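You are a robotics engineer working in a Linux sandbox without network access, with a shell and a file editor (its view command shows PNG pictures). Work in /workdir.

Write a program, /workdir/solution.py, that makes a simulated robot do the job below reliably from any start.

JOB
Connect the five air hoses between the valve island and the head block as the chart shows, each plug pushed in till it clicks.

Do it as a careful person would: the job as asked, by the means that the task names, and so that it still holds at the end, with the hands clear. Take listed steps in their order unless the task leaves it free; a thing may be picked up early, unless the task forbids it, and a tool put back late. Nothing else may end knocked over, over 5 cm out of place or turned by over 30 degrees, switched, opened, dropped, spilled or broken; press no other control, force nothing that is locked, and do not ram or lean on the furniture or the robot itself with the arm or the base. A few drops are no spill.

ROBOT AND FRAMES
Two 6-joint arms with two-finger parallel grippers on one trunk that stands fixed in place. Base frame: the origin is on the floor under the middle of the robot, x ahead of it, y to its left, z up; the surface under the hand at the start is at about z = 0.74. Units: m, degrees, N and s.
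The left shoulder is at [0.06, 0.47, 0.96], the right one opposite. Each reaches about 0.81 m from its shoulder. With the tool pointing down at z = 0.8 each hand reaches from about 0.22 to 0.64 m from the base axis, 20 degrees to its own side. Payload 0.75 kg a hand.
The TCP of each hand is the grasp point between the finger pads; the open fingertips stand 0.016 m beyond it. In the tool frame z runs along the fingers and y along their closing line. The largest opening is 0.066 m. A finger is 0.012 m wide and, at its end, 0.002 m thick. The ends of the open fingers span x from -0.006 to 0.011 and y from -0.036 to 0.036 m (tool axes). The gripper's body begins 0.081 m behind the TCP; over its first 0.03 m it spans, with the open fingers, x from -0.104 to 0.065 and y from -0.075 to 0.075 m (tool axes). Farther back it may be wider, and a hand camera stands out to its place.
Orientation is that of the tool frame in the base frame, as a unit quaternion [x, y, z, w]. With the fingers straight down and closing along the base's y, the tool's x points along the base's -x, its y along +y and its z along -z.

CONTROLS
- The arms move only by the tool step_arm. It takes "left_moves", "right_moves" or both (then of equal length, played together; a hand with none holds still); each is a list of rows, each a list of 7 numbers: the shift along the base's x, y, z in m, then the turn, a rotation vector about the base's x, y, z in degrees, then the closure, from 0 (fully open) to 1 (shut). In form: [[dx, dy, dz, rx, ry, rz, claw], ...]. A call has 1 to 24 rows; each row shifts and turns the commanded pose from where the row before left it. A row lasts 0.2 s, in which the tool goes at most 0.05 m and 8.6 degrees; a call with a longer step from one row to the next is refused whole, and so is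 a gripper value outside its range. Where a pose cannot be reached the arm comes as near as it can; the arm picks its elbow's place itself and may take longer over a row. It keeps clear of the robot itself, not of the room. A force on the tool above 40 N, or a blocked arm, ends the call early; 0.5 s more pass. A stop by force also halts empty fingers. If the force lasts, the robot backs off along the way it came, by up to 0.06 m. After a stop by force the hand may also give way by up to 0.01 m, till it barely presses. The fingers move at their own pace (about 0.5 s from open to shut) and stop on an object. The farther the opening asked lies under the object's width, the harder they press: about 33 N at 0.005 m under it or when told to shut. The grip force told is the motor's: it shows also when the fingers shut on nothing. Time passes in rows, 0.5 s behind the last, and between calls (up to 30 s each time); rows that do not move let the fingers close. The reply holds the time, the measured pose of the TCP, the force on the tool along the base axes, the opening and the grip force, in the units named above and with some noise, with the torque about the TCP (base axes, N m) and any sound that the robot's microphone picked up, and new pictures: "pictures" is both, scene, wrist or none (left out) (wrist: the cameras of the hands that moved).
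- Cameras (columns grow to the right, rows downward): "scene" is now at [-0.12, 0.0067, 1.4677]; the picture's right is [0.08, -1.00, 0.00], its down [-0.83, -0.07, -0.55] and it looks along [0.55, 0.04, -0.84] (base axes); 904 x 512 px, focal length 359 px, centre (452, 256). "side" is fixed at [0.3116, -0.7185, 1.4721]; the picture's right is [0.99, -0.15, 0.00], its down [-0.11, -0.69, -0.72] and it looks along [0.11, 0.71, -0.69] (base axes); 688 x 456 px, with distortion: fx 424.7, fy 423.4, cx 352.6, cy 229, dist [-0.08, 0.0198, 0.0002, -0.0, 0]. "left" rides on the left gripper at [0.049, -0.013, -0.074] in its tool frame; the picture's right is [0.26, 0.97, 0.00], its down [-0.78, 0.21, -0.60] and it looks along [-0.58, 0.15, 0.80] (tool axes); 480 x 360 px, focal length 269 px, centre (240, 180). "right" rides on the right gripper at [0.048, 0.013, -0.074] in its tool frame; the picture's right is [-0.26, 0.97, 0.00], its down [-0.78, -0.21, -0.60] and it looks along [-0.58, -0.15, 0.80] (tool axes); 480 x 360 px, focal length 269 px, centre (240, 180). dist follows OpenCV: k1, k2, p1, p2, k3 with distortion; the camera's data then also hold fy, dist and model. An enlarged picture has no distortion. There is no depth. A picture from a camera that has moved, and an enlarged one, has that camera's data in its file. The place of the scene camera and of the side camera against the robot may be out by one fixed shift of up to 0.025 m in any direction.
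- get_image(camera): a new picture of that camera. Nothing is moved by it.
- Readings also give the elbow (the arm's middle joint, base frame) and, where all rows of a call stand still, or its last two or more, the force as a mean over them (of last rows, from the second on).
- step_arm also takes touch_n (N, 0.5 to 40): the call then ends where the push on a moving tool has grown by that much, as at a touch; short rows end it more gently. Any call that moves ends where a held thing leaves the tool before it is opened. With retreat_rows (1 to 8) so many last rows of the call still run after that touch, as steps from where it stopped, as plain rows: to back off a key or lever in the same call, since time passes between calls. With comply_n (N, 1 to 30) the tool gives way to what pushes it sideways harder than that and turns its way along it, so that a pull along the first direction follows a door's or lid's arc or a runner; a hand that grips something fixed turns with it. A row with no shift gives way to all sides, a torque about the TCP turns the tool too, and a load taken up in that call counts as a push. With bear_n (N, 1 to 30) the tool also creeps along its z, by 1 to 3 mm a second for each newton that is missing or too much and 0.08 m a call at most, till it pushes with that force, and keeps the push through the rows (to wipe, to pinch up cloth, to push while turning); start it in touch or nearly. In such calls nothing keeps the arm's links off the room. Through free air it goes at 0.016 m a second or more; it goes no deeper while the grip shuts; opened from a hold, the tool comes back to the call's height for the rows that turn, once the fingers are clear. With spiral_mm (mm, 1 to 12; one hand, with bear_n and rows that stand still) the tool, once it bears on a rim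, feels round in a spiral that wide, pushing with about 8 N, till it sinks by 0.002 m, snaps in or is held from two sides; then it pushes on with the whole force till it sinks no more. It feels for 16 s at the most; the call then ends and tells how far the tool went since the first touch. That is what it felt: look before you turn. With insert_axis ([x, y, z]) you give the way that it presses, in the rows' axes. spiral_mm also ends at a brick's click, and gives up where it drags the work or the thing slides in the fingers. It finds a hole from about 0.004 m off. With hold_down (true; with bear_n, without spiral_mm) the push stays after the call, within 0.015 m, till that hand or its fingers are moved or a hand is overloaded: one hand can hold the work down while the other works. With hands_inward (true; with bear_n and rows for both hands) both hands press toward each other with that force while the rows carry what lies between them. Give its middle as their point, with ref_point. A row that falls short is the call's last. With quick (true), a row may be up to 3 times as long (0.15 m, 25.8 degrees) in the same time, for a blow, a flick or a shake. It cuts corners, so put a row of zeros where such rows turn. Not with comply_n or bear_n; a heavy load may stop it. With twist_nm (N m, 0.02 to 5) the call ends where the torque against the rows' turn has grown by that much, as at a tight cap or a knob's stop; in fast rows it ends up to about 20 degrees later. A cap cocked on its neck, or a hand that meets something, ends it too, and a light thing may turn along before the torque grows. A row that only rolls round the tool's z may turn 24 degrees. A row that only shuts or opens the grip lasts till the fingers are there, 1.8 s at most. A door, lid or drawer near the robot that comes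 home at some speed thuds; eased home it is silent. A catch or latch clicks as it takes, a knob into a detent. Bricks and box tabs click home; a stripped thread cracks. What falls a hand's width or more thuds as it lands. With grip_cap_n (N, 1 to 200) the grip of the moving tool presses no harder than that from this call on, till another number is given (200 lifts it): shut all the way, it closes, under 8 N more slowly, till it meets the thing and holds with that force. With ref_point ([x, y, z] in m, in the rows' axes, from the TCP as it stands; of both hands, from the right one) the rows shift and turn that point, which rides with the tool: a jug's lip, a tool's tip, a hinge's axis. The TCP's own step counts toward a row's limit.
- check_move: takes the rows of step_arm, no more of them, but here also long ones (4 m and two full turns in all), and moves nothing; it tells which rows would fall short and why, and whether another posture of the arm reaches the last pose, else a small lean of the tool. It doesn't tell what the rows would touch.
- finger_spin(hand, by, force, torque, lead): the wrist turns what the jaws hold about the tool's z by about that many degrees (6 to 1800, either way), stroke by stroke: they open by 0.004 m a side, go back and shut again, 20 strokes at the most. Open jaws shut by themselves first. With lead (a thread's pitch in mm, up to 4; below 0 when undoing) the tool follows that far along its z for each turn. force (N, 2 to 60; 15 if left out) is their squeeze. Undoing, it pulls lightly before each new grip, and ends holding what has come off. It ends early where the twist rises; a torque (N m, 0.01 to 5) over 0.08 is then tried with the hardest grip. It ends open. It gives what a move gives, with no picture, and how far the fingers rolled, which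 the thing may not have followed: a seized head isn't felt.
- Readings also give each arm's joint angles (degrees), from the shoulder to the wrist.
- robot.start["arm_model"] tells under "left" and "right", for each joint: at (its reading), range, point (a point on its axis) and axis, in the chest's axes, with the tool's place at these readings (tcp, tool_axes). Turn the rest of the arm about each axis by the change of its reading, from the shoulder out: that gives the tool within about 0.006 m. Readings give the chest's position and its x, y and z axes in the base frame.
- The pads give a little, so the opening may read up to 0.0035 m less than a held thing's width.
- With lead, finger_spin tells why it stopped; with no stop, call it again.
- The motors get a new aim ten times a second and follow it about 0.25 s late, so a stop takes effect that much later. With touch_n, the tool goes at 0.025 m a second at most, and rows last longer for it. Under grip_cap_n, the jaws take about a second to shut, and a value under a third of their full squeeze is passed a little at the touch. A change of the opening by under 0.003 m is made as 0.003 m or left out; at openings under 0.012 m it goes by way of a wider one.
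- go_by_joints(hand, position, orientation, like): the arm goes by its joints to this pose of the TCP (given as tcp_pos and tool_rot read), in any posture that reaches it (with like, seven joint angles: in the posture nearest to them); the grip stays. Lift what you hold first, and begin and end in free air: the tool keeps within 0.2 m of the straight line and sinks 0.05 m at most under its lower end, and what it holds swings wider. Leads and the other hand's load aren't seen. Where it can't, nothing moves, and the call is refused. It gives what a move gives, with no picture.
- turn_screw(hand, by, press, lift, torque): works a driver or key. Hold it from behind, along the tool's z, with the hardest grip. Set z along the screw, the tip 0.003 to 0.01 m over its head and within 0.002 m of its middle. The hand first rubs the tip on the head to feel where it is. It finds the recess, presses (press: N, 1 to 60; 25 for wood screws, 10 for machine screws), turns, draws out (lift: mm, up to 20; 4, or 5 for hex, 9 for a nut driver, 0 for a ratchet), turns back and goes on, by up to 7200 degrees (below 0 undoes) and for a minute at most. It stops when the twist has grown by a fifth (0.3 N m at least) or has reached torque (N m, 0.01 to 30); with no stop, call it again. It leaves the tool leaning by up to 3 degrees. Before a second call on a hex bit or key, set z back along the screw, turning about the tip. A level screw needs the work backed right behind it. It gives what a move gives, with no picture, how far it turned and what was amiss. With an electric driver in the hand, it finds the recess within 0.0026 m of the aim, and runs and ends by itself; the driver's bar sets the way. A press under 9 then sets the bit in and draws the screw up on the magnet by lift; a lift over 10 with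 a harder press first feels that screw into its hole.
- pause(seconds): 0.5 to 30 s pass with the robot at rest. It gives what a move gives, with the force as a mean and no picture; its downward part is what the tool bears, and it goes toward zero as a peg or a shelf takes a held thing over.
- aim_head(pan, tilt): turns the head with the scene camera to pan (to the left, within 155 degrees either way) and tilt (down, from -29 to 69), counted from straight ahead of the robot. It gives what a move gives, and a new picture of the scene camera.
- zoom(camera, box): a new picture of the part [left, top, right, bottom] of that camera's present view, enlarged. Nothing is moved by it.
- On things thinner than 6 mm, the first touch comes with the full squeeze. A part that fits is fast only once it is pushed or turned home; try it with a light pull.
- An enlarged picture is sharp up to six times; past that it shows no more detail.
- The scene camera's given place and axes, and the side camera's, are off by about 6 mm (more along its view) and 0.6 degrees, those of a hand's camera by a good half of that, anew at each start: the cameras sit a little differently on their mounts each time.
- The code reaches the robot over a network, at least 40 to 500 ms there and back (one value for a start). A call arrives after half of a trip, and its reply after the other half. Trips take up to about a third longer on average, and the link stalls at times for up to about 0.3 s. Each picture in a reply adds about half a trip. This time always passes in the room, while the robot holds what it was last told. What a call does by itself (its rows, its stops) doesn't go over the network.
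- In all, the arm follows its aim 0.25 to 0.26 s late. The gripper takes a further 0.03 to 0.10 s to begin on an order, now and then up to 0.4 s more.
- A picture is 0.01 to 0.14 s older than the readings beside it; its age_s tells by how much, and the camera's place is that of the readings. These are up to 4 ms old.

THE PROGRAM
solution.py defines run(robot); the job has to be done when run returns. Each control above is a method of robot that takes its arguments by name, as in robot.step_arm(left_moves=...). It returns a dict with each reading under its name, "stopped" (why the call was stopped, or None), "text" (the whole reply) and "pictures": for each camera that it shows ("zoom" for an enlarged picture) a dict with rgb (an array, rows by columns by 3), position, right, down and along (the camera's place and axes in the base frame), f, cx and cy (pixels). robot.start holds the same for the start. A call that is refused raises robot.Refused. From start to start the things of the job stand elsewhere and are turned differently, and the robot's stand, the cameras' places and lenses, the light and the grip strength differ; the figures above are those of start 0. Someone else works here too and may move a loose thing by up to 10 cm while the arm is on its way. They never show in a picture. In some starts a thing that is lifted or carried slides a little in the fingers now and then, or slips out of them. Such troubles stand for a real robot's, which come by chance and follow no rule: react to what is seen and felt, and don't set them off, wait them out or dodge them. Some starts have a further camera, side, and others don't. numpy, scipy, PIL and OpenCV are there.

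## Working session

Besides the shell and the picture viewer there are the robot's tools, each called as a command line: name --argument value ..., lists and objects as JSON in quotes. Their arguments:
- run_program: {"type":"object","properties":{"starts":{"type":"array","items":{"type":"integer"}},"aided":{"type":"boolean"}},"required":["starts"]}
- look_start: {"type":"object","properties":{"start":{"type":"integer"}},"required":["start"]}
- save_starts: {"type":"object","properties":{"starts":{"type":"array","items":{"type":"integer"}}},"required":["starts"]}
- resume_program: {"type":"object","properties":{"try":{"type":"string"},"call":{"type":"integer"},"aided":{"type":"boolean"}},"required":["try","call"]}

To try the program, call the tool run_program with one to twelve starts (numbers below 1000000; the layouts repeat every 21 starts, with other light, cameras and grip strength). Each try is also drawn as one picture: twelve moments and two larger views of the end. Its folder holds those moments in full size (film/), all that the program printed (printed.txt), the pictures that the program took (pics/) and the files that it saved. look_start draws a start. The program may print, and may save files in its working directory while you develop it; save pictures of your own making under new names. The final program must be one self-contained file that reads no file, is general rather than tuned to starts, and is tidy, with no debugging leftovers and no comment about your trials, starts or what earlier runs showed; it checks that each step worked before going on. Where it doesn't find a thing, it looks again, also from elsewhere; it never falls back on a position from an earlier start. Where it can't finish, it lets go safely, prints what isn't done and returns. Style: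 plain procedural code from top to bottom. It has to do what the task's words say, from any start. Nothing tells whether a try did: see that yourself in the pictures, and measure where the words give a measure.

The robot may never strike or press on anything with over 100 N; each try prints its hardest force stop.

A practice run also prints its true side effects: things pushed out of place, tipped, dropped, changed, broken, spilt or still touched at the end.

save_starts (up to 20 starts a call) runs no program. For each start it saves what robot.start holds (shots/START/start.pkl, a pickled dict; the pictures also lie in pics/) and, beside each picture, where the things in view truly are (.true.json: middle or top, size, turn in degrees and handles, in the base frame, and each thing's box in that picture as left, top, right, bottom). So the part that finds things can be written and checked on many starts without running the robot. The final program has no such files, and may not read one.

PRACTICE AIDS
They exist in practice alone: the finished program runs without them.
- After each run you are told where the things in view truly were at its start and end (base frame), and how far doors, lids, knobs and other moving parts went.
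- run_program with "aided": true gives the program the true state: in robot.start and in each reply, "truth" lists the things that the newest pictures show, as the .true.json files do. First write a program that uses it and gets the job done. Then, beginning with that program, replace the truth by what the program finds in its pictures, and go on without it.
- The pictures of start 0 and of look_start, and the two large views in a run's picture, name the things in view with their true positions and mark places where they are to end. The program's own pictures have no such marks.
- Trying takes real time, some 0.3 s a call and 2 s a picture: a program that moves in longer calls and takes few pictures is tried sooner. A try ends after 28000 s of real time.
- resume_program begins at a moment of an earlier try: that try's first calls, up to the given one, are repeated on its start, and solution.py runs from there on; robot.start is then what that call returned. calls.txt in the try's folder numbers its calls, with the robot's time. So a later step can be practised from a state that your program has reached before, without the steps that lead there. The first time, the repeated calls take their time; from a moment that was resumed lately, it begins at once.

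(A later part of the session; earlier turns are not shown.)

```bash
cd /workdir; cat src/a_head.py src/b_geom.py src/f_arm.py
```

```text
"""Connect the five air hoses between the valve island and the head block as the chart shows.

The scene camera finds the ports, reads the chart and finds the loose plugs. The hand cameras
measure plugs and ports by fitting edge models to their pictures. Each plug is levelled in front
of its port, led in along the port's axis and pushed until it clicks.
"""
import itertools

import cv2
import numpy as np
from scipy.linalg import block_diag
from scipy.optimize import least_squares, linear_sum_assignment
from scipy.spatial.transform import Rotation

X, Y, Z = np.eye(3)
DEGREE = np.pi / 180

# The room and the parts (m). A plug's frame has x toward its tip, a port's has x into the block.
TABLE = 0.74
TABLE_MIDDLE, TABLE_HALF_SIZE = np.array([0.39, 0.0, 0.7469]), (0.22, 0.52)
PORT_HEIGHT = 0.040
PORT_PITCH = 0.042
FACE_HALF_WIDTH, FACE_TOP = 0.107, 0.036
BLOCK_TOPS = {"valve": 0.065, "head": 0.055}
RING_RADII = (0.00793, 0.0052)
PLUG_RADIUS = 0.0075
PLUG_REST = 0.0069
BODY_REAR, BODY_MIDDLE, BODY_FRONT, PLUG_TIP = -0.014, -0.002, 0.010, 0.022
HOSE_LENGTH, HOSE_REACH = 0.47, 0.56
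PLUG_WIDTHS = (0.008, 0.014)

# The table behind the blocks' faces and well to the right of them, as boxes about the head block's middle port.
OFF_LIMITS = (((0.05, -1, -0.1), (1, 1, -0.025)), ((-0.045, -1, -0.1), (1, -0.215, -0.025)))

# Colours as a share of the table's brightness in red, green and blue.
TINTS = {
    "red": (0.99, 0.37, 0.41),
    "blue": (0.31, 0.54, 1.10),
    "yellow": (1.14, 0.97, 0.25),
    "green": (0.31, 0.75, 0.55),
}
COLOURS = (*TINTS, "black")
RING_COLOURS = {"valve": "blue", "head": "yellow"}
FAINTEST_RING, FAINTEST_PLUG, FAINTEST_OUTLINE = 0.03, 0.4, 0.9

# The robot: the joints that move, their friction as a dead band, and their stiffness (N m per rad).
JOINTS = [0, 1, 3, 4, 5, 6]
PLAY = np.radians([0.25, 0.66, 0.40, 0.14, 0.11, 0.28])
STIFFNESS = np.array([60.0, 265.0, 227.0, 60.0, 140.0, 11.0])
MOST_SAG = np.radians([2.0, 3.0, 5.5, 3.0, 5.0, 3.0])
STRAIGHTEST_ELBOW, STRAIGHTEST_WRIST = 24 * DEGREE, 4 * DEGREE
LONGEST_LEAD = 0.068
BASE_PLATE = {"middle": np.zeros(3), "frame": np.eye(3), "box": np.array([[-0.3, -0.6, 0.6], [0.18, 0.6, 0.833]]),
              "margin": 0.010}
WIDE_OPEN, PLUG_OPEN, NARROW_OPEN = 0.066, 0.024, 0.018
FINGER_MIDDLE = 0.0037
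CAMERA_AXES = ("right", "down", "along")

# The gripper's outline as it stands open round a plug: z, least and greatest x, and greatest y in the tool's frame.
GRIPPER_LEVELS = np.array([(0.016, -0.001, 0.009, 0.015), (0.004, -0.0045, 0.012, 0.0185), (-0.008, -0.008, 0.015, 0.022),
                           (-0.018, -0.011, 0.020, 0.028), (-0.027, -0.014, 0.025, 0.033), (-0.045, -0.021, 0.035, 0.045),
                           (-0.081, -0.035, 0.035, 0.075), (-0.11, -0.035, 0.035, 0.075)])

# The hand leans back by this much over a plug, so that it clears the block.
GRASP_TILT = 22 * DEGREE

# The force reading (N, with the joints' friction) at which a plug that gives no more is home.
FIRM_PUSH = 28

# A round is one try at one end; ten are needed if nothing goes wrong.
MOST_ROUNDS = 50


# ---------------------------------------------------------------- geometry

def unit(vector):
    return vector / np.maximum(np.linalg.norm(vector, axis=-1, keepdims=True), 1e-12)


def turn(vector):
    return Rotation.from_rotvec(vector).as_matrix()


def turn_vector(matrix):
    return Rotation.from_matrix(matrix).as_rotvec()


def heading(yaw):
    return np.array([np.cos(yaw), np.sin(yaw), 0.0])


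def bearing(vector):
    return np.arctan2(vector[1], vector[0])


def project(pic, points):
    local = (np.asarray(points) - pic["position"]) @ np.array([pic["right"], pic["down"], pic["along"]]).T
    return pic["f"] * local[..., :2] / np.maximum(local[..., 2:], 1e-3) + [pic["cx"], pic["cy"]]


def sight(pic, points):
    return unit(points - pic["position"])


def box_round(pic, points, margin=0.0):
    """The part of a picture that holds these points, for the zoom."""
    pixels = project(pic, np.reshape(points, (-1, 3)))
    size = np.array(pic["rgb"].shape[1::-1])
    low = np.clip(pixels.min(axis=0) - margin, 0, size - 40)
    high = np.clip(pixels.max(axis=0) + margin, low + 40, size)
    return [*low.tolist(), *high.tolist()]


def corners(low, high):
    return np.stack(np.meshgrid(*zip(low, high)), axis=-1).reshape(-1, 3)


def frame_along(axis, side):
    """The frame with this x axis whose y axis is nearest to side."""
    up = unit(np.cross(axis, side))
    return np.column_stack([unit(axis), np.cross(up, unit(axis)), up])


def level_frame(yaw):
    return turn(yaw * Z)


def hand_rotation(yaw=0.0, tilt=0.0, lean=0.0):
    """Fingers down, then tipped toward the heading yaw by tilt and to its left by lean."""
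    return turn(yaw * Z) @ turn(lean * X) @ turn((np.pi - tilt) * Y)


def distance(a, b):
    return float(np.linalg.norm(a - b))


def clearance(points, solid):
    """The least distance of some points from a solid, less its margin; below zero inside it."""
    local = (points - solid["middle"]) @ solid["frame"]
    beyond = np.maximum(solid["box"][0] - local, local - solid["box"][1])
    return (np.linalg.norm(np.maximum(beyond, 0), axis=-1) + np.minimum(beyond.max(axis=-1), 0)).min() - solid["margin"]


def ramp(value, zero, one):
    return np.clip((value - zero) / (one - zero), 0, 1)


# ---------------------------------------------------------------- the arms

def make_arm(start, side):
    """An arm's kinematics and state. Its command is kept as joint angles, the aim."""
    model = start["arm_model"][side]
    chest, axes = np.array(start["chest position"]), np.array(start["chest axes"])
    arm = {
        "side": side,
        "sign": 1 if side == "left" else -1,
        "at": np.radians(model["at"])[JOINTS],
        "limits": np.radians(model["range"])[JOINTS],
        "points": chest + np.array(model["point"])[JOINTS] @ axes,
        "axes": unit(np.array(model["axis"])[JOINTS] @ axes),
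        "tcp": chest + np.array(model["tcp"]) @ axes,
        "tool": Rotation.from_matrix((np.array(model["tool_axes"]) @ axes).T).as_matrix(),
        "sag": np.zeros(6),
        "slack": np.zeros(6),
        "opening": WIDE_OPEN,
        "table": TABLE,
        "clicked": False,
    }
    arm["limits"][[2, 4], 0] = STRAIGHTEST_ELBOW, STRAIGHTEST_WRIST
    read_arm(arm, start)
    arm["aim"] = arm["q"]
    pic = start["pictures"][side]
    arm["camera"] = {**pic, "position": (pic["position"] - arm["p"]) @ arm["R"],
                     **{axis: pic[axis] @ arm["R"] for axis in CAMERA_AXES}}
    return arm


def forward(arm, q):
    """The TCP's place and rotation at these joint angles, and the Jacobian."""
    rotation, shift, axes, points = np.eye(3), np.zeros(3), [], []
    for axis, point, joint in zip(arm["axes"], arm["points"], turn(arm["axes"] * (q - arm["at"])[:, None])):
        axes.append(rotation @ axis)
        points.append(rotation @ point + shift)
        rotation = rotation @ joint
        shift = points[-1] - rotation @ point
    p = rotation @ arm["tcp"] + shift
    return p, rotation @ arm["tool"], np.hstack([np.cross(axes, p - np.array(points)), axes]).T


def inverse(arm, p, R, q):
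    """The joint angles that come nearest to a pose, in the posture of q."""
    for _ in range(30):
        at, rotation, jacobian = forward(arm, q)
        miss = np.r_[p - at, turn_vector(R @ rotation.T)]
        step = np.linalg.solve(jacobian.T @ jacobian + 1e-6 * np.eye(6), jacobian.T @ miss)
        q = np.clip(q + step / max(1.0, abs(step).max() / 0.3), *arm["limits"].T)
        if abs(step).max() < 1e-5:
            break
    return q


def joint_reserve(arm, p, R):
    """By what angle the joints stay off their limits at a pose; the elbow needs more than the others."""
    q = inverse(arm, p, R, arm["at"])
    at, rotation, _ = forward(arm, q)
    if distance(at, p) > 0.001 or distance(rotation, R) > 0.01:
        return -1.0
    return (np.minimum(q - arm["limits"][:, 0], arm["limits"][:, 1] - q) / (1, 1, 3, 1, 1, 1)).min()


def within_reach(arm, p, R):
    return joint_reserve(arm, p, R) > 6 * DEGREE


def read_arm(arm, reply):
    side = arm["side"]
    arm["p"] = np.array(reply[side + "_tcp_pos"])
    arm["R"] = Rotation.from_quat(reply[side + "_tool_rot"]).as_matrix()
    arm["q"] = inverse(arm, arm["p"], arm["R"], np.radians(reply[side + "_joint angles"])[JOINTS])
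    arm["clicked"] |= any(sound in reply.get("text", "") for sound in ("snap", "click"))
    arm["width"] = reply[side + "_gripper_width"]
    arm["force"] = np.linalg.norm(reply[side + "_wrist_force"])


def drive(robot, arm, aims):
    """Lead the arm's command through these joint angles; False if it was stopped."""
    claw = 1 - arm["opening"] / WIDE_OPEN
    poses = [forward(arm, aim) for aim in (arm["aim"], *aims)]
    rows = []
    for before, after in zip(poses, poses[1:]):
        step = np.r_[after[0] - before[0], np.degrees(turn_vector(after[1] @ before[1].T))]
        parts = int(max(np.linalg.norm(step[:3]) / 0.049, np.linalg.norm(step[3:]) / 8.4)) + 1
        rows += [[*(step / parts).tolist(), claw]] * parts
    rows.append([0.0] * 6 + [claw])
    for first in range(0, len(rows), 24):
        reply = robot.step_arm(**{arm["side"] + "_moves": rows[first:first + 24]}, pictures="none")
        read_arm(arm, reply)
        if reply["stopped"]:
            DEBUG("say", "STOP", reply["stopped"][:150], arm["p"])
            arm["aim"], arm["slack"] = arm["q"], np.zeros(6)
            return False
    arm["aim"] = aims[-1]
    return True


def move(robot, arm, p, R, pace=0.035, free=True):
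    """Take the TCP straight to a pose, allowing for the joints' sag and friction; False if it didn't get there.

    By how much it misses the pose tells the sag, unless the hand is not free.
    """
    if joint_reserve(arm, p, R) < 0:
        DEBUG("say", "FAR", arm["side"], p, np.degrees(bearing(-R[:, 0])))
        return False
    first = arm["aim"] - arm["sag"] - arm["slack"]
    last = inverse(arm, p, R, arm["at"])
    first_p, first_R, _ = forward(arm, first)
    swing = np.linalg.norm(turn_vector(R @ first_R.T))
    count = int(max(distance(p, first_p) / pace, swing / (6.5 * DEGREE), abs(last - first).max() / (12 * DEGREE))) + 1
    q, aims = first, []
    for share in np.r_[np.arange(1, count), count - 0.3, count] / count:
        between = first + share * (last - first)
        step = inverse(arm, first_p + share * (p - first_p), forward(arm, between)[1], between) - q
        q = q + step
        arm["slack"] = arm["slack"] + ramp(abs(step), 0, 0.04 * DEGREE) * (np.sign(step) * PLAY - arm["slack"])
        aims.append(np.clip(q + arm["sag"] + arm["slack"], *arm["limits"].T))
    if not drive(robot, arm, aims):
        return False
    DEBUG("move", side=arm["side"], p=p, R=R, got=(arm["p"], arm["R"]), shift=p - first_p, miss=arm["q"] - q, sag=arm["sag"], free=free)
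    if free:
        gains = np.repeat((1.0, 1.0) if distance(p, first_p) > 0.03 else (0.6, 0.3), 3)
        jacobian = forward(arm, q)[2]
        change = np.linalg.lstsq(jacobian, gains * (jacobian @ (q - arm["q"])), rcond=0.01)[0]
        arm["sag"] = np.clip(arm["sag"] + change, -MOST_SAG, MOST_SAG)
    return True


def feel_way(robot, arm, start, end, R, step, give):
    """Go along a line in small steps; stop where something holds the hand back by more than give."""
    for goal in np.linspace(start, end, int(distance(start, end) / step) + 2)[1:]:
        if not move(robot, arm, goal, R, pace=step, free=False) or (goal - arm["p"]) @ unit(end - start) > give:
            return


def set_grip(robot, arm, opening):
    arm["opening"] = opening
    drive(robot, arm, [arm["aim"]])


def holds_plug(arm):
    return arm["opening"] == 0 and arm["width"] > PLUG_WIDTHS[0]


def grips_plug_alone(arm):
    return holds_plug(arm) and arm["width"] < PLUG_WIDTHS[1]


def travel(robot, arm, p, R, height=TABLE + 0.13):
    """Go to a pose by way of a height that clears the blocks and the hoses."""
    rise = height - arm["p"][2]
    if rise > 0.01 and not move(robot, arm, arm["p"] + rise * Z, arm["R"]):
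        return False
    if height - p[2] > 0.01 and not move(robot, arm, np.r_[p[:2], height], R):
        return False
    return move(robot, arm, p, R)


def park(robot, arm):
    """Take the hand out of the scene camera's view of the work."""
    rest = np.array([0.33, 0.47 * arm["sign"], 1.0])
    for _ in range(3):
        if distance(arm["p"], rest) < 0.05 or travel(robot, arm, rest, hand_rotation()):
            return


def calibrate_camera(robot, arm):
    """Correct the hand camera's place by the clearest of three views of the open fingers against the table."""
    set_grip(robot, arm, WIDE_OPEN)
    shifts, turns, fits = 0.004 * np.eye(3), np.zeros((1, 3)), []
    for x, y in ((0.30, 0.16), (0.33, 0.19), (0.30, 0.22)):
        move(robot, arm, np.array([x, y * arm["sign"], TABLE + 0.14]), hand_rotation())
        pic = {**arm["camera"], "rgb": hand_look(robot, arm)["rgb"]}
        fits.append(fit_outline(pic, finger_outline, np.zeros(3), np.eye(3), shifts, turns, 0.003))
        DEBUG("say", "mount", arm["side"], fits[-1][0] * 1000, fits[-1][2])
    arm["camera"]["position"] = arm["camera"]["position"] - max(fits, key=lambda fit: fit[2])[0]


def hand_look(robot, arm, points=None):
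    """A picture of the hand camera, enlarged about these points if any are given."""
    camera = arm["camera"]
    pose = {"position": arm["p"] + arm["R"] @ camera["position"], **{axis: arm["R"] @ camera[axis] for axis in CAMERA_AXES}}
    if points is None:
        pic = robot.get_image(camera=arm["side"])["pictures"][arm["side"]]
    else:
        pic = robot.zoom(camera=arm["side"], box=box_round({**camera, **pose}, points))["pictures"]["zoom"]
    return {**pic, **pose}
```

```bash
cd /workdir; cat src/g_site.py; cat devtail.py
```

```text
# ---------------------------------------------------------------- surveying the work

def scene_look(robot, site, low, high):
    """An enlarged scene picture of this part of the room."""
    pic = robot.zoom(camera="scene", box=box_round(site["view"], corners(low, high)))["pictures"]["zoom"]
    return {**pic, "position": pic["position"] + site["scene_shift"]}


def survey_scene(robot, site):
    """Find both rows of ports and read the chart; the chart's plan, or None."""
    for pan, tilt in ((0, 50), (0, 42), (8, 46), (-8, 46)):
        site["view"] = robot.aim_head(pan=pan, tilt=tilt)["pictures"]["scene"]
        pic = scene_look(robot, site, (0.48, -0.34, TABLE), (0.62, 0.34, TABLE + 0.08))
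        middle = np.array([0.55, 0.0, TABLE + PORT_HEIGHT])
        rows = {block: find_port_row(pic, colour, middle, X, (0.36, 0.08)) for block, colour in RING_COLOURS.items()}
        if min(score for _, score in rows.values()) < FAINTEST_RING:
            continue
        site["rows"] = {block: row for block, (row, _) in rows.items()}
        labels = {block: port_labels(pic, row, block == "valve") for block, row in site["rows"].items()}
        middle = np.mean(list(site["rows"].values()), axis=(0, 1))
        plan = read_chart(scene_look(robot, site, middle + (0.08, -0.29, -0.04), middle + (0.21, 0.29, 0.27)), labels)
        if plan:
            site["view"] = robot.aim_head(pan=0, tilt=55)["pictures"]["scene"]
            return plan
    return None


def row_in_space(pic, row):
    """The middle and the frame of a row of ports, from the lines of sight to them and their pitch."""
    rays = sight(pic, row)
    across = np.eye(3) - rays[:, :, None] * rays[:, None, :]
    system = np.concatenate([across, np.arange(2, -3, -1)[:, None, None] * across], axis=2).reshape(-1, 6)
    middle, step = np.linalg.svd(system)[2][-1].reshape(2, 3)
    scale = PORT_PITCH / np.linalg.norm(step) * np.sign(middle @ rays[2])
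    return pic["position"] + scale * middle, frame_along(np.cross(scale * step, Z), scale * step)


def find_face(robot, arm, colour, middle, frame):
    """Where the middle of a row of ports is for this arm, and how the face's frame appears by its readings."""
    for back, tilt in ((0.10, 30), (0.10, 24), (0.08, 30), (0.13, 30)):
        travel(robot, arm, middle + frame @ (-back, 0, 0.125), frame @ hand_rotation(-0.15 * arm["sign"], tilt * DEGREE))
        pic = hand_look(robot, arm, middle + corners((0, -0.14, -0.06), (0, 0.14, 0.06)))
        row, clear = find_port_row(pic, colour, middle, -Z, (0.16, 0.08))
        if clear < FAINTEST_RING:
            continue
        place, seen, share = fit_rings(pic, colour, *row_in_space(pic, row), PORT_PITCH * np.arange(-2, 3), 5 * DEGREE)
        DEBUG("say", "face", arm["side"], round(clear, 2), round(share, 2), place, np.degrees(turn_vector(frame @ seen.T)))
        if share > 0.3:
            return arm["p"] + frame @ seen.T @ (place - arm["p"]), seen
    return None


def as_seen(arm, port):
    """Where the hand camera, by the arm's readings, will see a port."""
    return arm["p"] + port["seen"] @ port["frame"].T @ (port["place"] - arm["p"])


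def measure_port(arm, pic, port, reach, doubt):
    """Correct a port's place and seen frame by its ring in a hand picture; False if the ring isn't clear."""
    expected = as_seen(arm, port)
    ring, clear = find_ring(pic, port["colour"], expected, port["seen"], reach)
    ring, seen, share = fit_rings(pic, port["colour"], ring, port["seen"], [0.0], doubt)
    DEBUG("say", " ring", round(clear, 2), round(share, 2), (ring - expected) * 1000, np.degrees(turn_vector(port["frame"] @ seen.T)))
    if share < 0.5:
        return False
    port["seen"] = seen
    port["place"] = arm["p"] + port["frame"] @ seen.T @ (ring - arm["p"])
    return True


def port_roll(arm, place, frame):
    """The turn about a port's axis, toward the arm's shoulder, that brings the port well within reach."""
    for angle in (0, 8, 16, 23):
        roll = turn(-arm["sign"] * angle * DEGREE * X)
        if joint_reserve(arm, place, frame @ roll @ hand_rotation(tilt=GRASP_TILT)) > 8 * DEGREE:
            break
    return roll


def survey_block(robot, arm, site, block):
    """Measure each port of a block from the pose in which the hand will bring its plug.

    A port's frame is its true one; seen is that frame as it appears by the arm's readings, which are askew.
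    """
    row = site["rows"][block]
    frame = frame_along(np.cross(row[0] - row[-1], Z), Y)
    face = find_face(robot, arm, RING_COLOURS[block], row.mean(axis=0), frame)
    if face is None:
        return None
    place, seen = face[0] + 2 * PORT_PITCH * frame[:, 1], face[1]
    ports = []
    for _ in range(5):
        roll = port_roll(arm, place, frame)
        port = {"place": place, "frame": frame @ roll, "seen": seen @ roll, "colour": RING_COLOURS[block],
                "connected": False, "tries": 0}
        for back in (0.06, 0.052, 0.07):
            move(robot, arm, place + port["frame"] @ (-back, 0, 0.015), port["seen"] @ hand_rotation(tilt=GRASP_TILT))
            pic = hand_look(robot, arm, as_seen(arm, port) + corners((0, -0.028, -0.028), (0, 0.028, 0.028)))
            if measure_port(arm, pic, port, 0.019, 3 * DEGREE):
                break
        else:
            return None
        ports.append(port)
        place, seen = port["place"] - PORT_PITCH * frame[:, 1], port["seen"] @ roll.T
    middle = np.mean([port["place"] for port in ports], axis=0)
    arm["table"] = middle[2] - PORT_HEIGHT
    box = np.array([[0.0, -FACE_HALF_WIDTH, -0.1], [0.1, FACE_HALF_WIDTH, BLOCK_TOPS[block]]])
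    return {"ports": ports, "middle": middle, "frame": frame, "box": box, "margin": 0.004}


def seated_plugs(site):
    box = np.array([[-0.04, -0.009, -0.009], [0.0, 0.009, 0.009]])
    return [{"middle": port["place"], "frame": port["frame"], "box": box, "margin": 0.003}
            for block in site["blocks"].values() for port in block["ports"] if port["connected"]]


def off_limits(site):
    """The parts of the table that hold the chart and other people's things."""
    return [{**site["blocks"]["head"], "box": np.array(box), "margin": 0.0} for box in OFF_LIMITS]


def solids(site):
    """What the hands have to keep off."""
    return [*site["blocks"].values(), BASE_PLATE, *off_limits(site), *seated_plugs(site)]


def before_faces(site, point):
    """How far a point lies in front of the blocks' faces."""
    return min(block["middle"][0] for block in site["blocks"].values()) - point[..., 0]


def free_blocks(site, colour):
    return [block for block, port in site["hoses"][colour].items() if not port["connected"]]


def open_ends(site):
    return [(colour, block) for colour in COLOURS for block in free_blocks(site, colour)]


def anchors(site, colour):
    return [port["place"] for port in site["hoses"][colour].values() if port["connected"]]


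def covering(site, colour, block, points):
    """From 0 to 1, how surely this end's hose will lie over each of some points once it is connected."""
    ports = site["hoses"][colour]
    place, outward = ports[block]["place"], -site["blocks"][block]["frame"][:, 0]
    across = np.mean([port["place"] for port in ports.values()], axis=0) - place
    depth = np.sqrt(max(2 * (HOSE_LENGTH / np.pi) ** 2 - across @ across, 0.005))
    angles = np.linspace(0, np.pi / 2, 25)[:, None]
    bow = place + (1 - np.cos(angles)) * across + (0.024 + depth * np.sin(angles)) * outward
    return ramp(np.linalg.norm((bow - points[..., None, :])[..., :2], axis=-1).min(axis=-1), 0.055, 0.025)


def threat(site, colour, points):
    """From 0 to 1, how surely a hose of another colour will come to lie over each of some points."""
    covers = [covering(site, other, block, points) for other, block in open_ends(site) if other != colour]
    return np.max(covers, axis=0, initial=0.0)


# ---------------------------------------------------------------- finding the loose ends

def look_at_table(robot, site):
    """Map the hoses, and see which ports show their rings."""
    pic = scene_look(robot, site, (0.19, -0.48, TABLE), (0.58, 0.45, TABLE))
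    for block in site["blocks"].values():
        rings = [find_ring(pic, port["colour"], port["place"], block["frame"], 0.01)[1] for port in block["ports"]]
        bare = block.setdefault("bare_ring", np.median(rings))
        for port, ring in zip(block["ports"], rings):
            port["looks_bare"] = ring > 0.65 * bare
    site["plan"] = hose_map(pic, TABLE_MIDDLE, TABLE_HALF_SIZE, solids(site))


def fingertips(arm):
    inner = arm["width"] / 2 - 0.001
    boxes = [np.sort([[-0.009, side * inner, -0.01], [0.010, side * (inner + 0.012), 0.017]], axis=0) for side in (1, -1)]
    return [{"middle": arm["p"], "frame": arm["R"], "box": box} for box in boxes]


def hand_map(robot, arm, site, middle, reach):
    """A picture of the hand camera, and the plan of the table round middle that it gives."""
    pic = hand_look(robot, arm)
    return pic, hose_map(pic, middle, (reach + 0.05, reach + 0.05), off_limits(site) + seated_plugs(site) + fingertips(arm))


def failures_at(site, plug):
    """How often this find could not be taken where it lies."""
    return sum(other["colour"] == plug["colour"] and distance(other["centre"], plug["centre"]) < 0.025
               for other in site["failures"])


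def sort_out(site, colour, finds):
    """Of some finds, the one or two that can be the loose ends of this hose, each with the block that it goes to."""
    free = free_blocks(site, colour)
    plugs = [plug for plug in finds if plug["colour"] == colour and failures_at(site, plug) < 7 * plug["score"] - 1.5
             and all(distance(plug["centre"], anchor) < HOSE_REACH for anchor in anchors(site, colour))]
    sets = [[plug] for plug in plugs]
    if len(free) == 2:
        sets += [pair for pair in itertools.combinations(plugs, 2)
                 if 0.04 < distance(pair[0]["centre"], pair[1]["centre"]) < HOSE_REACH + 0.03]
    best = max(sets, key=lambda ends: sum(plug["score"] - FAINTEST_PLUG for plug in ends), default=[])
    if len(best) == 1:
        free = [min(free, key=lambda block: distance(site["blocks"][block]["middle"], best[0]["centre"]))]
    return [{**plug, "block": block} for plug, block in zip(sorted(best, key=lambda plug: -plug["centre"][1]), free)]


def loose_ends(site, finds):
    return [end for colour in COLOURS for end in sort_out(site, colour, finds)]


def search_by_hand(robot, site, block, finds, stations):
    """Add what this block's hand sees from some stations (x, y, tilt) to the finds, as long as it misses an end."""
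    arm = site["arms"][block]
    for x, y, tilt in stations:
        seen = [(end["colour"], end["block"]) for end in loose_ends(site, finds) if end["score"] > 0.6]
        missing = [colour for colour in COLOURS if block in free_blocks(site, colour) and (colour, block) not in seen]
        if not missing:
            break
        middle = np.array([x, y * arm["sign"], arm["table"] + PLUG_REST])
        if travel(robot, arm, middle + 0.16 * Z, hand_rotation(tilt=tilt * DEGREE)):
            plan = hand_map(robot, arm, site, middle, 0.13)[1]
            finds += [plug for colour in missing for plug in find_plugs(plan, colour)
                      if min(clearance(plug["centre"][None], solid) for solid in solids(site)) > -0.02]
    park(robot, arm)


def find_ends(robot, site):
    """The loose ends. The hands look for missing ones, first by the base plate, whose edge hides a strip of the table."""
    finds = [plug for colour in COLOURS if free_blocks(site, colour) for plug in find_plugs(site["plan"], colour)]
    for stations in (((0.28, 0.24, -22), (0.28, 0.38, -22), (0.28, 0.08, -22)), ((0.42, 0.33, -10), (0.42, 0.12, -10))):
        for block in site["arms"]:
            search_by_hand(robot, site, block, finds, stations)
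        if loose_ends(site, finds):
            break
    return loose_ends(site, finds)


# ================= development harness
import pickle, time, traceback
np.set_printoptions(precision=3, suppress=True, linewidth=220)
LOG, EVENTS, STATE = [], [], {"t": 0, "done": 0}
OUT = open("trace.txt", "w")
class Quit(Exception): pass
def note(*a, loud=False):
    line = "%4d %6.1f " % (len(LOG) - 1, STATE["t"]) + " ".join(str(x) for x in a)
    OUT.write(line + "\n"); OUT.flush()
    if loud: print(line)
def held_truth(reply):
    return ""
def DEBUG(kind, *a, **k):
    if kind == "say": note(*a, loud=a[0] in ("STOP",) and LOUD)
    elif kind == "press":
        r = LOG[-1]; note("  press", a[0], a[1], r[a[2]["side"] + "_wrist_force"], [l for l in r["text"].split("\n") if l.startswith("heard")] or "")
    elif kind == "done":
        STATE["done"] += 1; note("DONE", *a)
        if STATE["done"] >= MAX_ENDS: raise Quit()
    elif kind == "plug":
        pic = k["pic"]; place, frame = k["centre"], k["frame"]
        e, w = plug_outline((pic["position"] - place) @ frame)
        EVENTS.append(dict(kind="fit", name="plug_outline", n=len(LOG) - 1, cam={x: v for x, v in pic.items() if x != "rgb"}, edges=place + e @ frame.T, end=(place, frame)))
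    elif kind == "rings":
        pic = k.pop("pic"); place, frame = k["start"]; st = k["step"]
        place, frame = place + st[:3], turn(st[3:6]) @ frame
        c = [round_x(0., r, np.linspace(0, 2 * np.pi, 25)) + o * Y for r in RING_RADII for o in k["offsets"]]
        e = np.concatenate([np.stack([x[:-1], x[1:]], 1)[::2] for x in c])
        EVENTS.append(dict(k, kind="fit", name="rings", n=len(LOG) - 1, cam={x: v for x, v in pic.items() if x != "rgb"}, edges=place + e @ frame.T, end=(place, frame)))
    elif kind == "site":
        s = pickle.loads(pickle.dumps({**k["site"], "view": None, "plan": None}))
        for a in s["arms"].values(): a["camera"]["rgb"] = None
        EVENTS.append(dict(site=s, kind=kind, n=len(LOG) - 1))
    else: EVENTS.append(dict(k, kind=kind, n=len(LOG) - 1))
class Proxy:
    def __init__(s, robot): s.robot = robot; s.start = robot.start; s.Refused = robot.Refused; s.keep("start", {}, robot.start)
    def keep(s, name, kw, r):
        d = {k: v for k, v in r.items() if k != "pictures"}
        d["pics"] = {c: {**p, "rgb": None, "jpg": cv2.imencode(".png", p["rgb"], [cv2.IMWRITE_PNG_COMPRESSION, 1])[1]} for c, p in r.get("pictures", {}).items()}
        d["n"] = len(LOG); d["call"] = (name, kw); LOG.append(d); STATE["t"] = r.get("t", STATE["t"])
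        if "truth" in r and name in ("zoom", "get_image") and kw.get("camera") != "scene":
            T = [t for t in r["truth"] if t["name"].endswith("plug") and t["centre"][2] > 0.765]
            if T: note("   truth", *["%s %s yaw %s tilt %s" % (t["name"][:-5], t["centre"], t["yaw"], t["tilt"]) for t in T][:3])
        H = [l for l in r.get("text", "").split("\n") if l.startswith("heard") and l != "heard: snap"]
        if H: note("HEARD", *H)
        if STATE["t"] > MAX_T + STATE.setdefault("t0", STATE["t"]): raise Quit()
    def __getattr__(s, name):
        def f(**kw):
            r = getattr(s.robot, name)(**kw); s.keep(name, kw, r); return r
        return f
job = run
RESUME = None
def resumed(robot):
    import base64
    site = pickle.loads(base64.b64decode(RESUME[min(RESUME, key=lambda t: abs(t - robot.start["t"]))]))
    for a in site["arms"].values(): a["camera"]["rgb"] = np.zeros((360, 480, 3), np.uint8)
    site["view"] = robot.aim_head(pan=0, tilt=55)["pictures"]["scene"]
    connect_hoses(robot, site)
    print("open", open_ends(site))
def run(robot):
    t0 = time.time()
    try: (resumed if RESUME else job)(Proxy(robot))
    except Quit: print("quit")
    except Exception: note(traceback.format_exc(), loud=True)
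    finally:
        print("ends", STATE["done"], "t", STATE["t"], "real", round(time.time() - t0), "cpu", round(time.process_time()))
        pickle.dump((LOG, EVENTS), open("log.pkl", "wb"))
```

```bash
cd /workdir; cat src/h_pick.py
```

```text
# ---------------------------------------------------------------- picking a plug up

def gripper_hull():
    """Points that fill the gripper, in the tool's frame."""
    z, front, rear, half = np.linspace(GRIPPER_LEVELS[:-1], GRIPPER_LEVELS[1:], 3).reshape(-1, 4).T
    body = np.broadcast_arrays(np.linspace(front, rear, 4)[:, None], np.linspace(-half, half, 7), z)
    camera = corners((0.05, -0.025, -0.09), (0.07, 0.025, -0.062))
    motor = corners((-0.104, -0.03, -0.11), (-0.07, 0.03, -0.081))
    return np.vstack([np.stack(body, axis=-1).reshape(-1, 3), camera, motor])


def grasp_pose(plug, grasp, back=0.0):
    """The TCP's pose for a grasp (twist, tilt, lean) with the fingertips just on the table, or so far back from it."""
    relative = hand_rotation(*grasp)
    tips = corners((-0.0048, -0.0095, 0), (0.0048, 0.0095, 0))
    beyond = (PLUG_REST + (tips @ relative[2]).min()) / -relative[2, 2]
    pinch = np.array([FINGER_MIDDLE, 0.0, 0.016 - beyond + back])
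    R = plug["frame"] @ relative
    return plug["centre"] - 0.001 * plug["frame"][:, 0] - R @ pinch, R


def grasp_room(site, plug, grasp):
    """How much room the gripper has to spare at a grasp."""
    p, R = grasp_pose(plug, grasp)
    hull = p + gripper_hull() @ R.T
    return min(clearance(hull, solid) for solid in solids(site))


def grasp_in_reach(arm, plug, grasp):
    return all(within_reach(arm, *grasp_pose(plug, grasp, back)) for back in (0.0, 0.1))


def fit_for_port(grasp):
    twist, tilt, lean = grasp
    return abs(twist) < np.pi / 2 and tilt == GRASP_TILT and abs(lean) < 13 * DEGREE


def choose_grasp(arm, site, plug):
    """The plainest grasp that the arm can reach and that has room, or None."""
    twists = np.radians([0, 10, -10, 20, -20, 180, 168, -168])
    leans = np.radians([0, 6, -6, 12, -12, 18, -18, 24, -24, 32, -32])
    options = []
    for grasp in itertools.product(twists, (GRASP_TILT, 10 * DEGREE, 0.0), leans):
        twist, tilt, lean = grasp
        cost = abs(np.sin(twist)) / 0.15 + abs(lean) / 0.15 + 2 * (np.cos(twist) < 0)
        cost += 0 if fit_for_port(grasp) else 4 + 2 * tilt
        room = grasp_room(site, plug, grasp)
        if room > -0.005:
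            options.append((cost - 1000 * min(room, 0), grasp))
    return next((grasp for _, grasp in sorted(options) if grasp_in_reach(arm, plug, grasp)), None)


def fit_lying_plug(pic, plug, across, deep):
    """A lying plug as its outline shows it, or None. Its roll is taken as small, since closing fingers turn it."""
    turns = plug["frame"].T * np.array([[3], [3], [5]]) * DEGREE
    shifts = view_shifts(pic, plug["centre"], across, deep)
    fits = [fit_outline(pic, plug_outline, plug["centre"], turn(yaw * DEGREE * Z) @ plug["frame"], shifts, turns, across)
            for yaw in (0, 10, -10)]
    centre, frame, score = max(fits, key=lambda fit: fit[2])
    DEBUG("plug", pic=pic, centre=centre, frame=frame)
    DEBUG("say", " lying", round(score, 2), centre, (centre - plug["centre"]) * 1000, np.degrees(turn_vector(frame @ level_frame(bearing(frame[:, 0])).T)))
    side = np.r_[frame[:2, 1], np.clip(frame[2, 1], -0.09, 0.09)]
    return {**plug, "centre": centre, "frame": frame_along(frame[:, 0], side)} if score > FAINTEST_OUTLINE else None


def spot_plug(robot, arm, site, plug, reach):
    """The plug that the hand camera sees nearest to where it is expected; None if it is missing or under a hose."""
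    pic, plan = hand_map(robot, arm, site, plug["centre"], reach)
    finds = [find for find in find_plugs(plan, plug["colour"]) if distance(find["centre"], plug["centre"]) < reach]
    for find in sorted(finds, key=lambda find: 3 * distance(find["centre"], plug["centre"]) - find["score"])[:2]:
        fitted = fit_lying_plug(pic, find, 0.002, 0.008)
        if fitted:
            DEBUG("say", " cover", round(clutter_at(plan, find, 3), 2))
            return {**fitted, "crowded": clutter_at(plan, find, 12) > 0.03} if clutter_at(plan, find, 3) < 0.1 else None
    return None


def close_in(robot, arm, site, plug):
    """Bring the open fingers down round a plug, looking again on the way; the plug and the grasp, or None.

    Where another hose or plug lies close beside it, they stay narrow and high, so that this isn't taken along.
    """
    set_grip(robot, arm, PLUG_OPEN)
    for _ in range(4):
        grasp = choose_grasp(arm, site, plug)
        DEBUG("say", "grasp", arm["side"], plug["colour"], plug["centre"], round(np.degrees(bearing(plug["frame"][:, 0]))), grasp and np.degrees(grasp), grasp and grasp_room(site, plug, grasp))
        if grasp is None or not travel(robot, arm, *grasp_pose(plug, grasp, 0.10)):
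            return None
        expected, plug = plug, spot_plug(robot, arm, site, plug, 0.13)
        if plug is None:
            return None
        if distance(plug["centre"], expected["centre"]) > 0.035 or plug["frame"][:, 0] @ expected["frame"][:, 0] < 0.95:
            continue
        move(robot, arm, *grasp_pose(plug, grasp, 0.045))
        plug = spot_plug(robot, arm, site, plug, 0.02)
        if plug is None:
            return None
        room = min(grasp_room(site, expected, grasp), 0)
        if grasp_room(site, plug, grasp) < room - 0.005 and choose_grasp(arm, site, plug) != grasp:
            continue
        move(robot, arm, *grasp_pose(plug, grasp, 0.018), pace=0.01)
        pic = hand_look(robot, arm, plug["centre"] + corners([-0.02] * 3, [0.02] * 3))
        if plug["crowded"]:
            set_grip(robot, arm, NARROW_OPEN)
        plug = fit_lying_plug(pic, plug, 0.0025, 0.003)
        if plug is None or not move(robot, arm, *grasp_pose(plug, grasp, 0.007), pace=0.005):
            return None
        move(robot, arm, *grasp_pose(plug, grasp, 0.005 if plug["crowded"] else -0.0005), pace=0.004, free=False)
        return plug, grasp
    return None


def pick_up(robot, arm, site, end):
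    """Take a plug and lift it; how it lies in the tool's frame and whether the grasp suits its port, or None."""
    found = close_in(robot, arm, site, end)
    if found is None:
        return None
    plug, grasp = found
    set_grip(robot, arm, 0.0)
    DEBUG("say", " closed", arm["width"])
    if arm["width"] > PLUG_WIDTHS[1]:
        # A hose that lies beside the plug is caught as well: grip above it.
        set_grip(robot, arm, PLUG_OPEN)
        move(robot, arm, arm["p"] + 0.0045 * Z, arm["R"], pace=0.003, free=False)
        set_grip(robot, arm, 0.0)
        DEBUG("say", " closed", arm["width"])
    if not grips_plug_alone(arm):
        set_grip(robot, arm, PLUG_OPEN)
        return None
    axis = hand_rotation(0, *grasp[1:])[0] * np.sign(np.cos(grasp[0]))
    held = {"centre": (plug["centre"] - arm["p"]) @ arm["R"] * (1, 0, 1), "frame": frame_along(axis, Y)}
    outward = max(0.07 - before_faces(site, arm["p"]), 0)
    if outward > 0.01:
        move(robot, arm, arm["p"] + 0.015 * Z - outward * X, arm["R"], pace=0.008)
    move(robot, arm, arm["p"] + 0.05 * Z, arm["R"], pace=0.015)
    return held, fit_for_port(grasp)


def held_corners(arm, held):
    box = corners((-0.024, -0.012, -0.011), (0.024, 0.012, 0.011))
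    return arm["p"] + (held["centre"] + box @ held["frame"].T) @ arm["R"].T


def held_tilt(held):
    return np.arcsin(held["frame"][2, 0])


def fit_held_plug(arm, pic, held, loyalty):
    """How the plug lies in the tool's frame now, or None. It counts as moved where a fit is clearer by this factor."""
    R = arm["R"]
    place, frame = arm["p"] + R @ held["centre"], R @ held["frame"]
    shifts, turns = R.T * np.array([[0.002], [0.0005], [0.002]]), R.T * np.array([[1.5], [5], [1.5]]) * DEGREE
    fits = [(place, frame, loyalty * outline_score(pic, plug_outline, place, frame))]
    fits += [fit_outline(pic, plug_outline, place, turn(tilt * DEGREE * R[:, 1]) @ frame, shifts, turns, first_gap)
             for tilt, first_gap in ((0, 0.0005), (0, 0.002), (-7, 0.0015), (7, 0.0015))]
    place, frame, score = max(fits, key=lambda fit: fit[2])
    held = {"centre": (place - arm["p"]) @ R, "frame": frame_along(frame[:, 0] @ R, Y)}
    DEBUG("plug", pic=pic, centre=place, frame=frame)
    DEBUG("say", " held", round(score, 2), held["centre"] * 1000, np.degrees([held_tilt(held), held["frame"][1, 0]]), arm["width"], np.array([fit[2] for fit in fits]))
    return held if score > FAINTEST_OUTLINE else None


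def well_held(arm, held):
    """Whether the plug alone is between the fingers, deep enough, and so that it goes home before they meet the block."""
    axis = held["frame"][:, 0]
    along = (FINGER_MIDDLE - held["centre"][0]) / axis[0]
    depth = held["centre"][2] + along * axis[2]
    foremost = (GRIPPER_LEVELS[:, :2] @ axis[[2, 0]]).max() - held["centre"] @ axis
    return grips_plug_alone(arm) and held_tilt(held) < 36 * DEGREE and along > -0.009 and depth < 0.0148 and foremost < 0.0083


# ---------------------------------------------------------------- bringing a plug into the open

def free_spots(site, arm, colour, plug_place, shift):
    """Places for the hand, the best first, to which it can draw a plug by about this shift so that it lies in the open."""
    points = site["plan"]["points"][::12, ::12].reshape(-1, 3)
    clutter = cv2.GaussianBlur(other_hoses(site["plan"], colour), (0, 0), 12)[::12, ::12].ravel()
    way, lead = (points - plug_place) * (1, 1, 0), distance(plug_place[:2], arm["p"][:2])
    spots = (points + lead * unit(way)) * (1, 1, 0) + arm["table"] * Z
    cost = 4 * clutter + 0.12 * threat(site, colour, points) + abs(np.linalg.norm(way, axis=1) - shift)
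    cost += 0.3 * np.linalg.norm(spots - arm["p"], axis=1) + 3 * np.maximum(0.085 - before_faces(site, points), 0)
    valve, head = (site["blocks"][block]["middle"] for block in RING_COLOURS)
    allowed = (spots[:, 0] > 0.27) & (before_faces(site, spots) > 0.085) & (way @ (arm["p"] - plug_place) >= 0)
    allowed &= (spots[:, 1] < valve[1] + 0.17) & (spots[:, 1] > head[1] - 0.22)
    for anchor in anchors(site, colour):
        allowed &= np.linalg.norm(spots - anchor, axis=1) < max(HOSE_LENGTH - 0.04 - lead, distance(arm["p"], anchor))
    return spots[allowed][np.argsort(cost[allowed])]


def lay_down(robot, arm, site, end, held):
    """Lay the plug in the hand level on a free spot where its own arm can take it well, and let go."""
    taker = site["arms"][end["block"]]
    flipped = held["frame"][0, 0] > 0
    tilt = np.clip(held_tilt(held) * (-1 if flipped else 1), 0, 35 * DEGREE)
    rest = max(0.019, (hand_rotation(0, tilt) @ -held["centre"])[2] + PLUG_RADIUS + 0.002)
    spots = free_spots(site, arm, end["colour"], arm["p"], 0.0) if holds_plug(arm) else []
    for spot, yaw in itertools.product(spots, taker["sign"] * np.radians([65, 35])):
        p, R = spot + rest * Z, hand_rotation(yaw + flipped * np.pi, tilt)
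        laid = {"centre": spot + 0.01 * heading(yaw), "frame": level_frame(yaw)}
        if within_reach(arm, p, R) and grasp_in_reach(taker, laid, (0, GRASP_TILT, 0)):
            DEBUG("say", " lay down", p, np.degrees(bearing(-R[:, 0])))
            if travel(robot, arm, p + 0.03 * Z, R, TABLE + 0.10):
                move(robot, arm, p, R, pace=0.008, free=False)
            break
    set_grip(robot, arm, PLUG_OPEN)


def choose_hold(site, colour, place):
    """An arm, a place on the hose, the nearer this one the better, and a grasp by which it can be taken; or None."""
    options = []
    for hold in find_holds(site["plan"], colour):
        if all(distance(hold["centre"], anchor) > 0.12 for anchor in anchors(site, colour)):
            cost = distance(hold["centre"], place) + 0.6 * hold["clutter"] + site["random"].uniform(0, 0.05)
            cost += 0.05 * failures_at(site, hold)
            options += [(cost + 0.15 * abs(lean), hold, (twist, 0.0, lean))
                        for twist in (0.0, np.pi) for lean in np.radians([0, 10, -10, 20, -20])]
    for _, hold, grasp in sorted(options, key=lambda option: option[0]):
        for arm in sorted(site["arms"].values(), key=lambda arm: -arm["sign"] * hold["centre"][1]):
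            if grasp_room(site, hold, grasp) > 0.003 and grasp_in_reach(arm, hold, grasp):
                return arm, hold, grasp
    return None


def pinch_hose(robot, arm, site, hold, grasp):
    """Look at a hose from close by, set the fingertips on the table round it and shut them; False if it isn't held."""
    set_grip(robot, arm, NARROW_OPEN)
    if not travel(robot, arm, *grasp_pose(hold, grasp, 0.05)):
        return False
    plan = hand_map(robot, arm, site, hold["centre"], 0.03)[1]
    seen = [other for other in find_holds(plan, hold["colour"]) if distance(other["centre"], hold["centre"]) < 0.03
            and abs(other["frame"][:, 0] @ hold["frame"][:, 0]) > 0.8]
    if not seen:
        return False
    best = min(seen, key=lambda other: distance(other["centre"], hold["centre"]) + 0.2 * other["clutter"])
    hold = {**hold, "centre": np.r_[best["centre"][:2], arm["table"] + PLUG_REST]}
    (above, R), (below, _) = (grasp_pose(hold, grasp, back) for back in (0.011, -0.006))
    if move(robot, arm, above, R, pace=0.01):
        feel_way(robot, arm, above, below, R, 0.002, 0.003)
        set_grip(robot, arm, 0.0)
    DEBUG("say", " closed", arm["width"], arm["p"][2])
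    return arm["opening"] == 0 and arm["width"] > 0.001


def drag_hose(robot, site, colour, place):
    """Pull a plug that is at this place but can't be taken into the open, by its hose, as far as that gives."""
    choice = choose_hold(site, colour, place)
    DEBUG("say", "DRAG", colour, place, choice and (choice[0]["side"], choice[1]["centre"]))
    if choice is None:
        return
    arm, hold, grasp = choice
    if pinch_hose(robot, arm, site, hold, grasp):
        lifted, R = arm["p"] + 0.04 * Z, arm["R"]
        spots = (np.r_[spot[:2], lifted[2]] for spot in free_spots(site, arm, colour, place, 0.09))
        spot = next((spot for spot in spots if within_reach(arm, spot, R)), lifted)
        DEBUG("say", " lay down", spot)
        move(robot, arm, lifted, R, pace=0.01, free=False)
        feel_way(robot, arm, lifted, spot, R, 0.012, 0.011)
        DEBUG("say", " pulled", arm["p"], arm["width"])
        move(robot, arm, arm["p"] - 0.025 * Z, R, pace=0.01, free=False)
    else:
        site["failures"].append(hold)
    set_grip(robot, arm, PLUG_OPEN)
    park(robot, arm)
```

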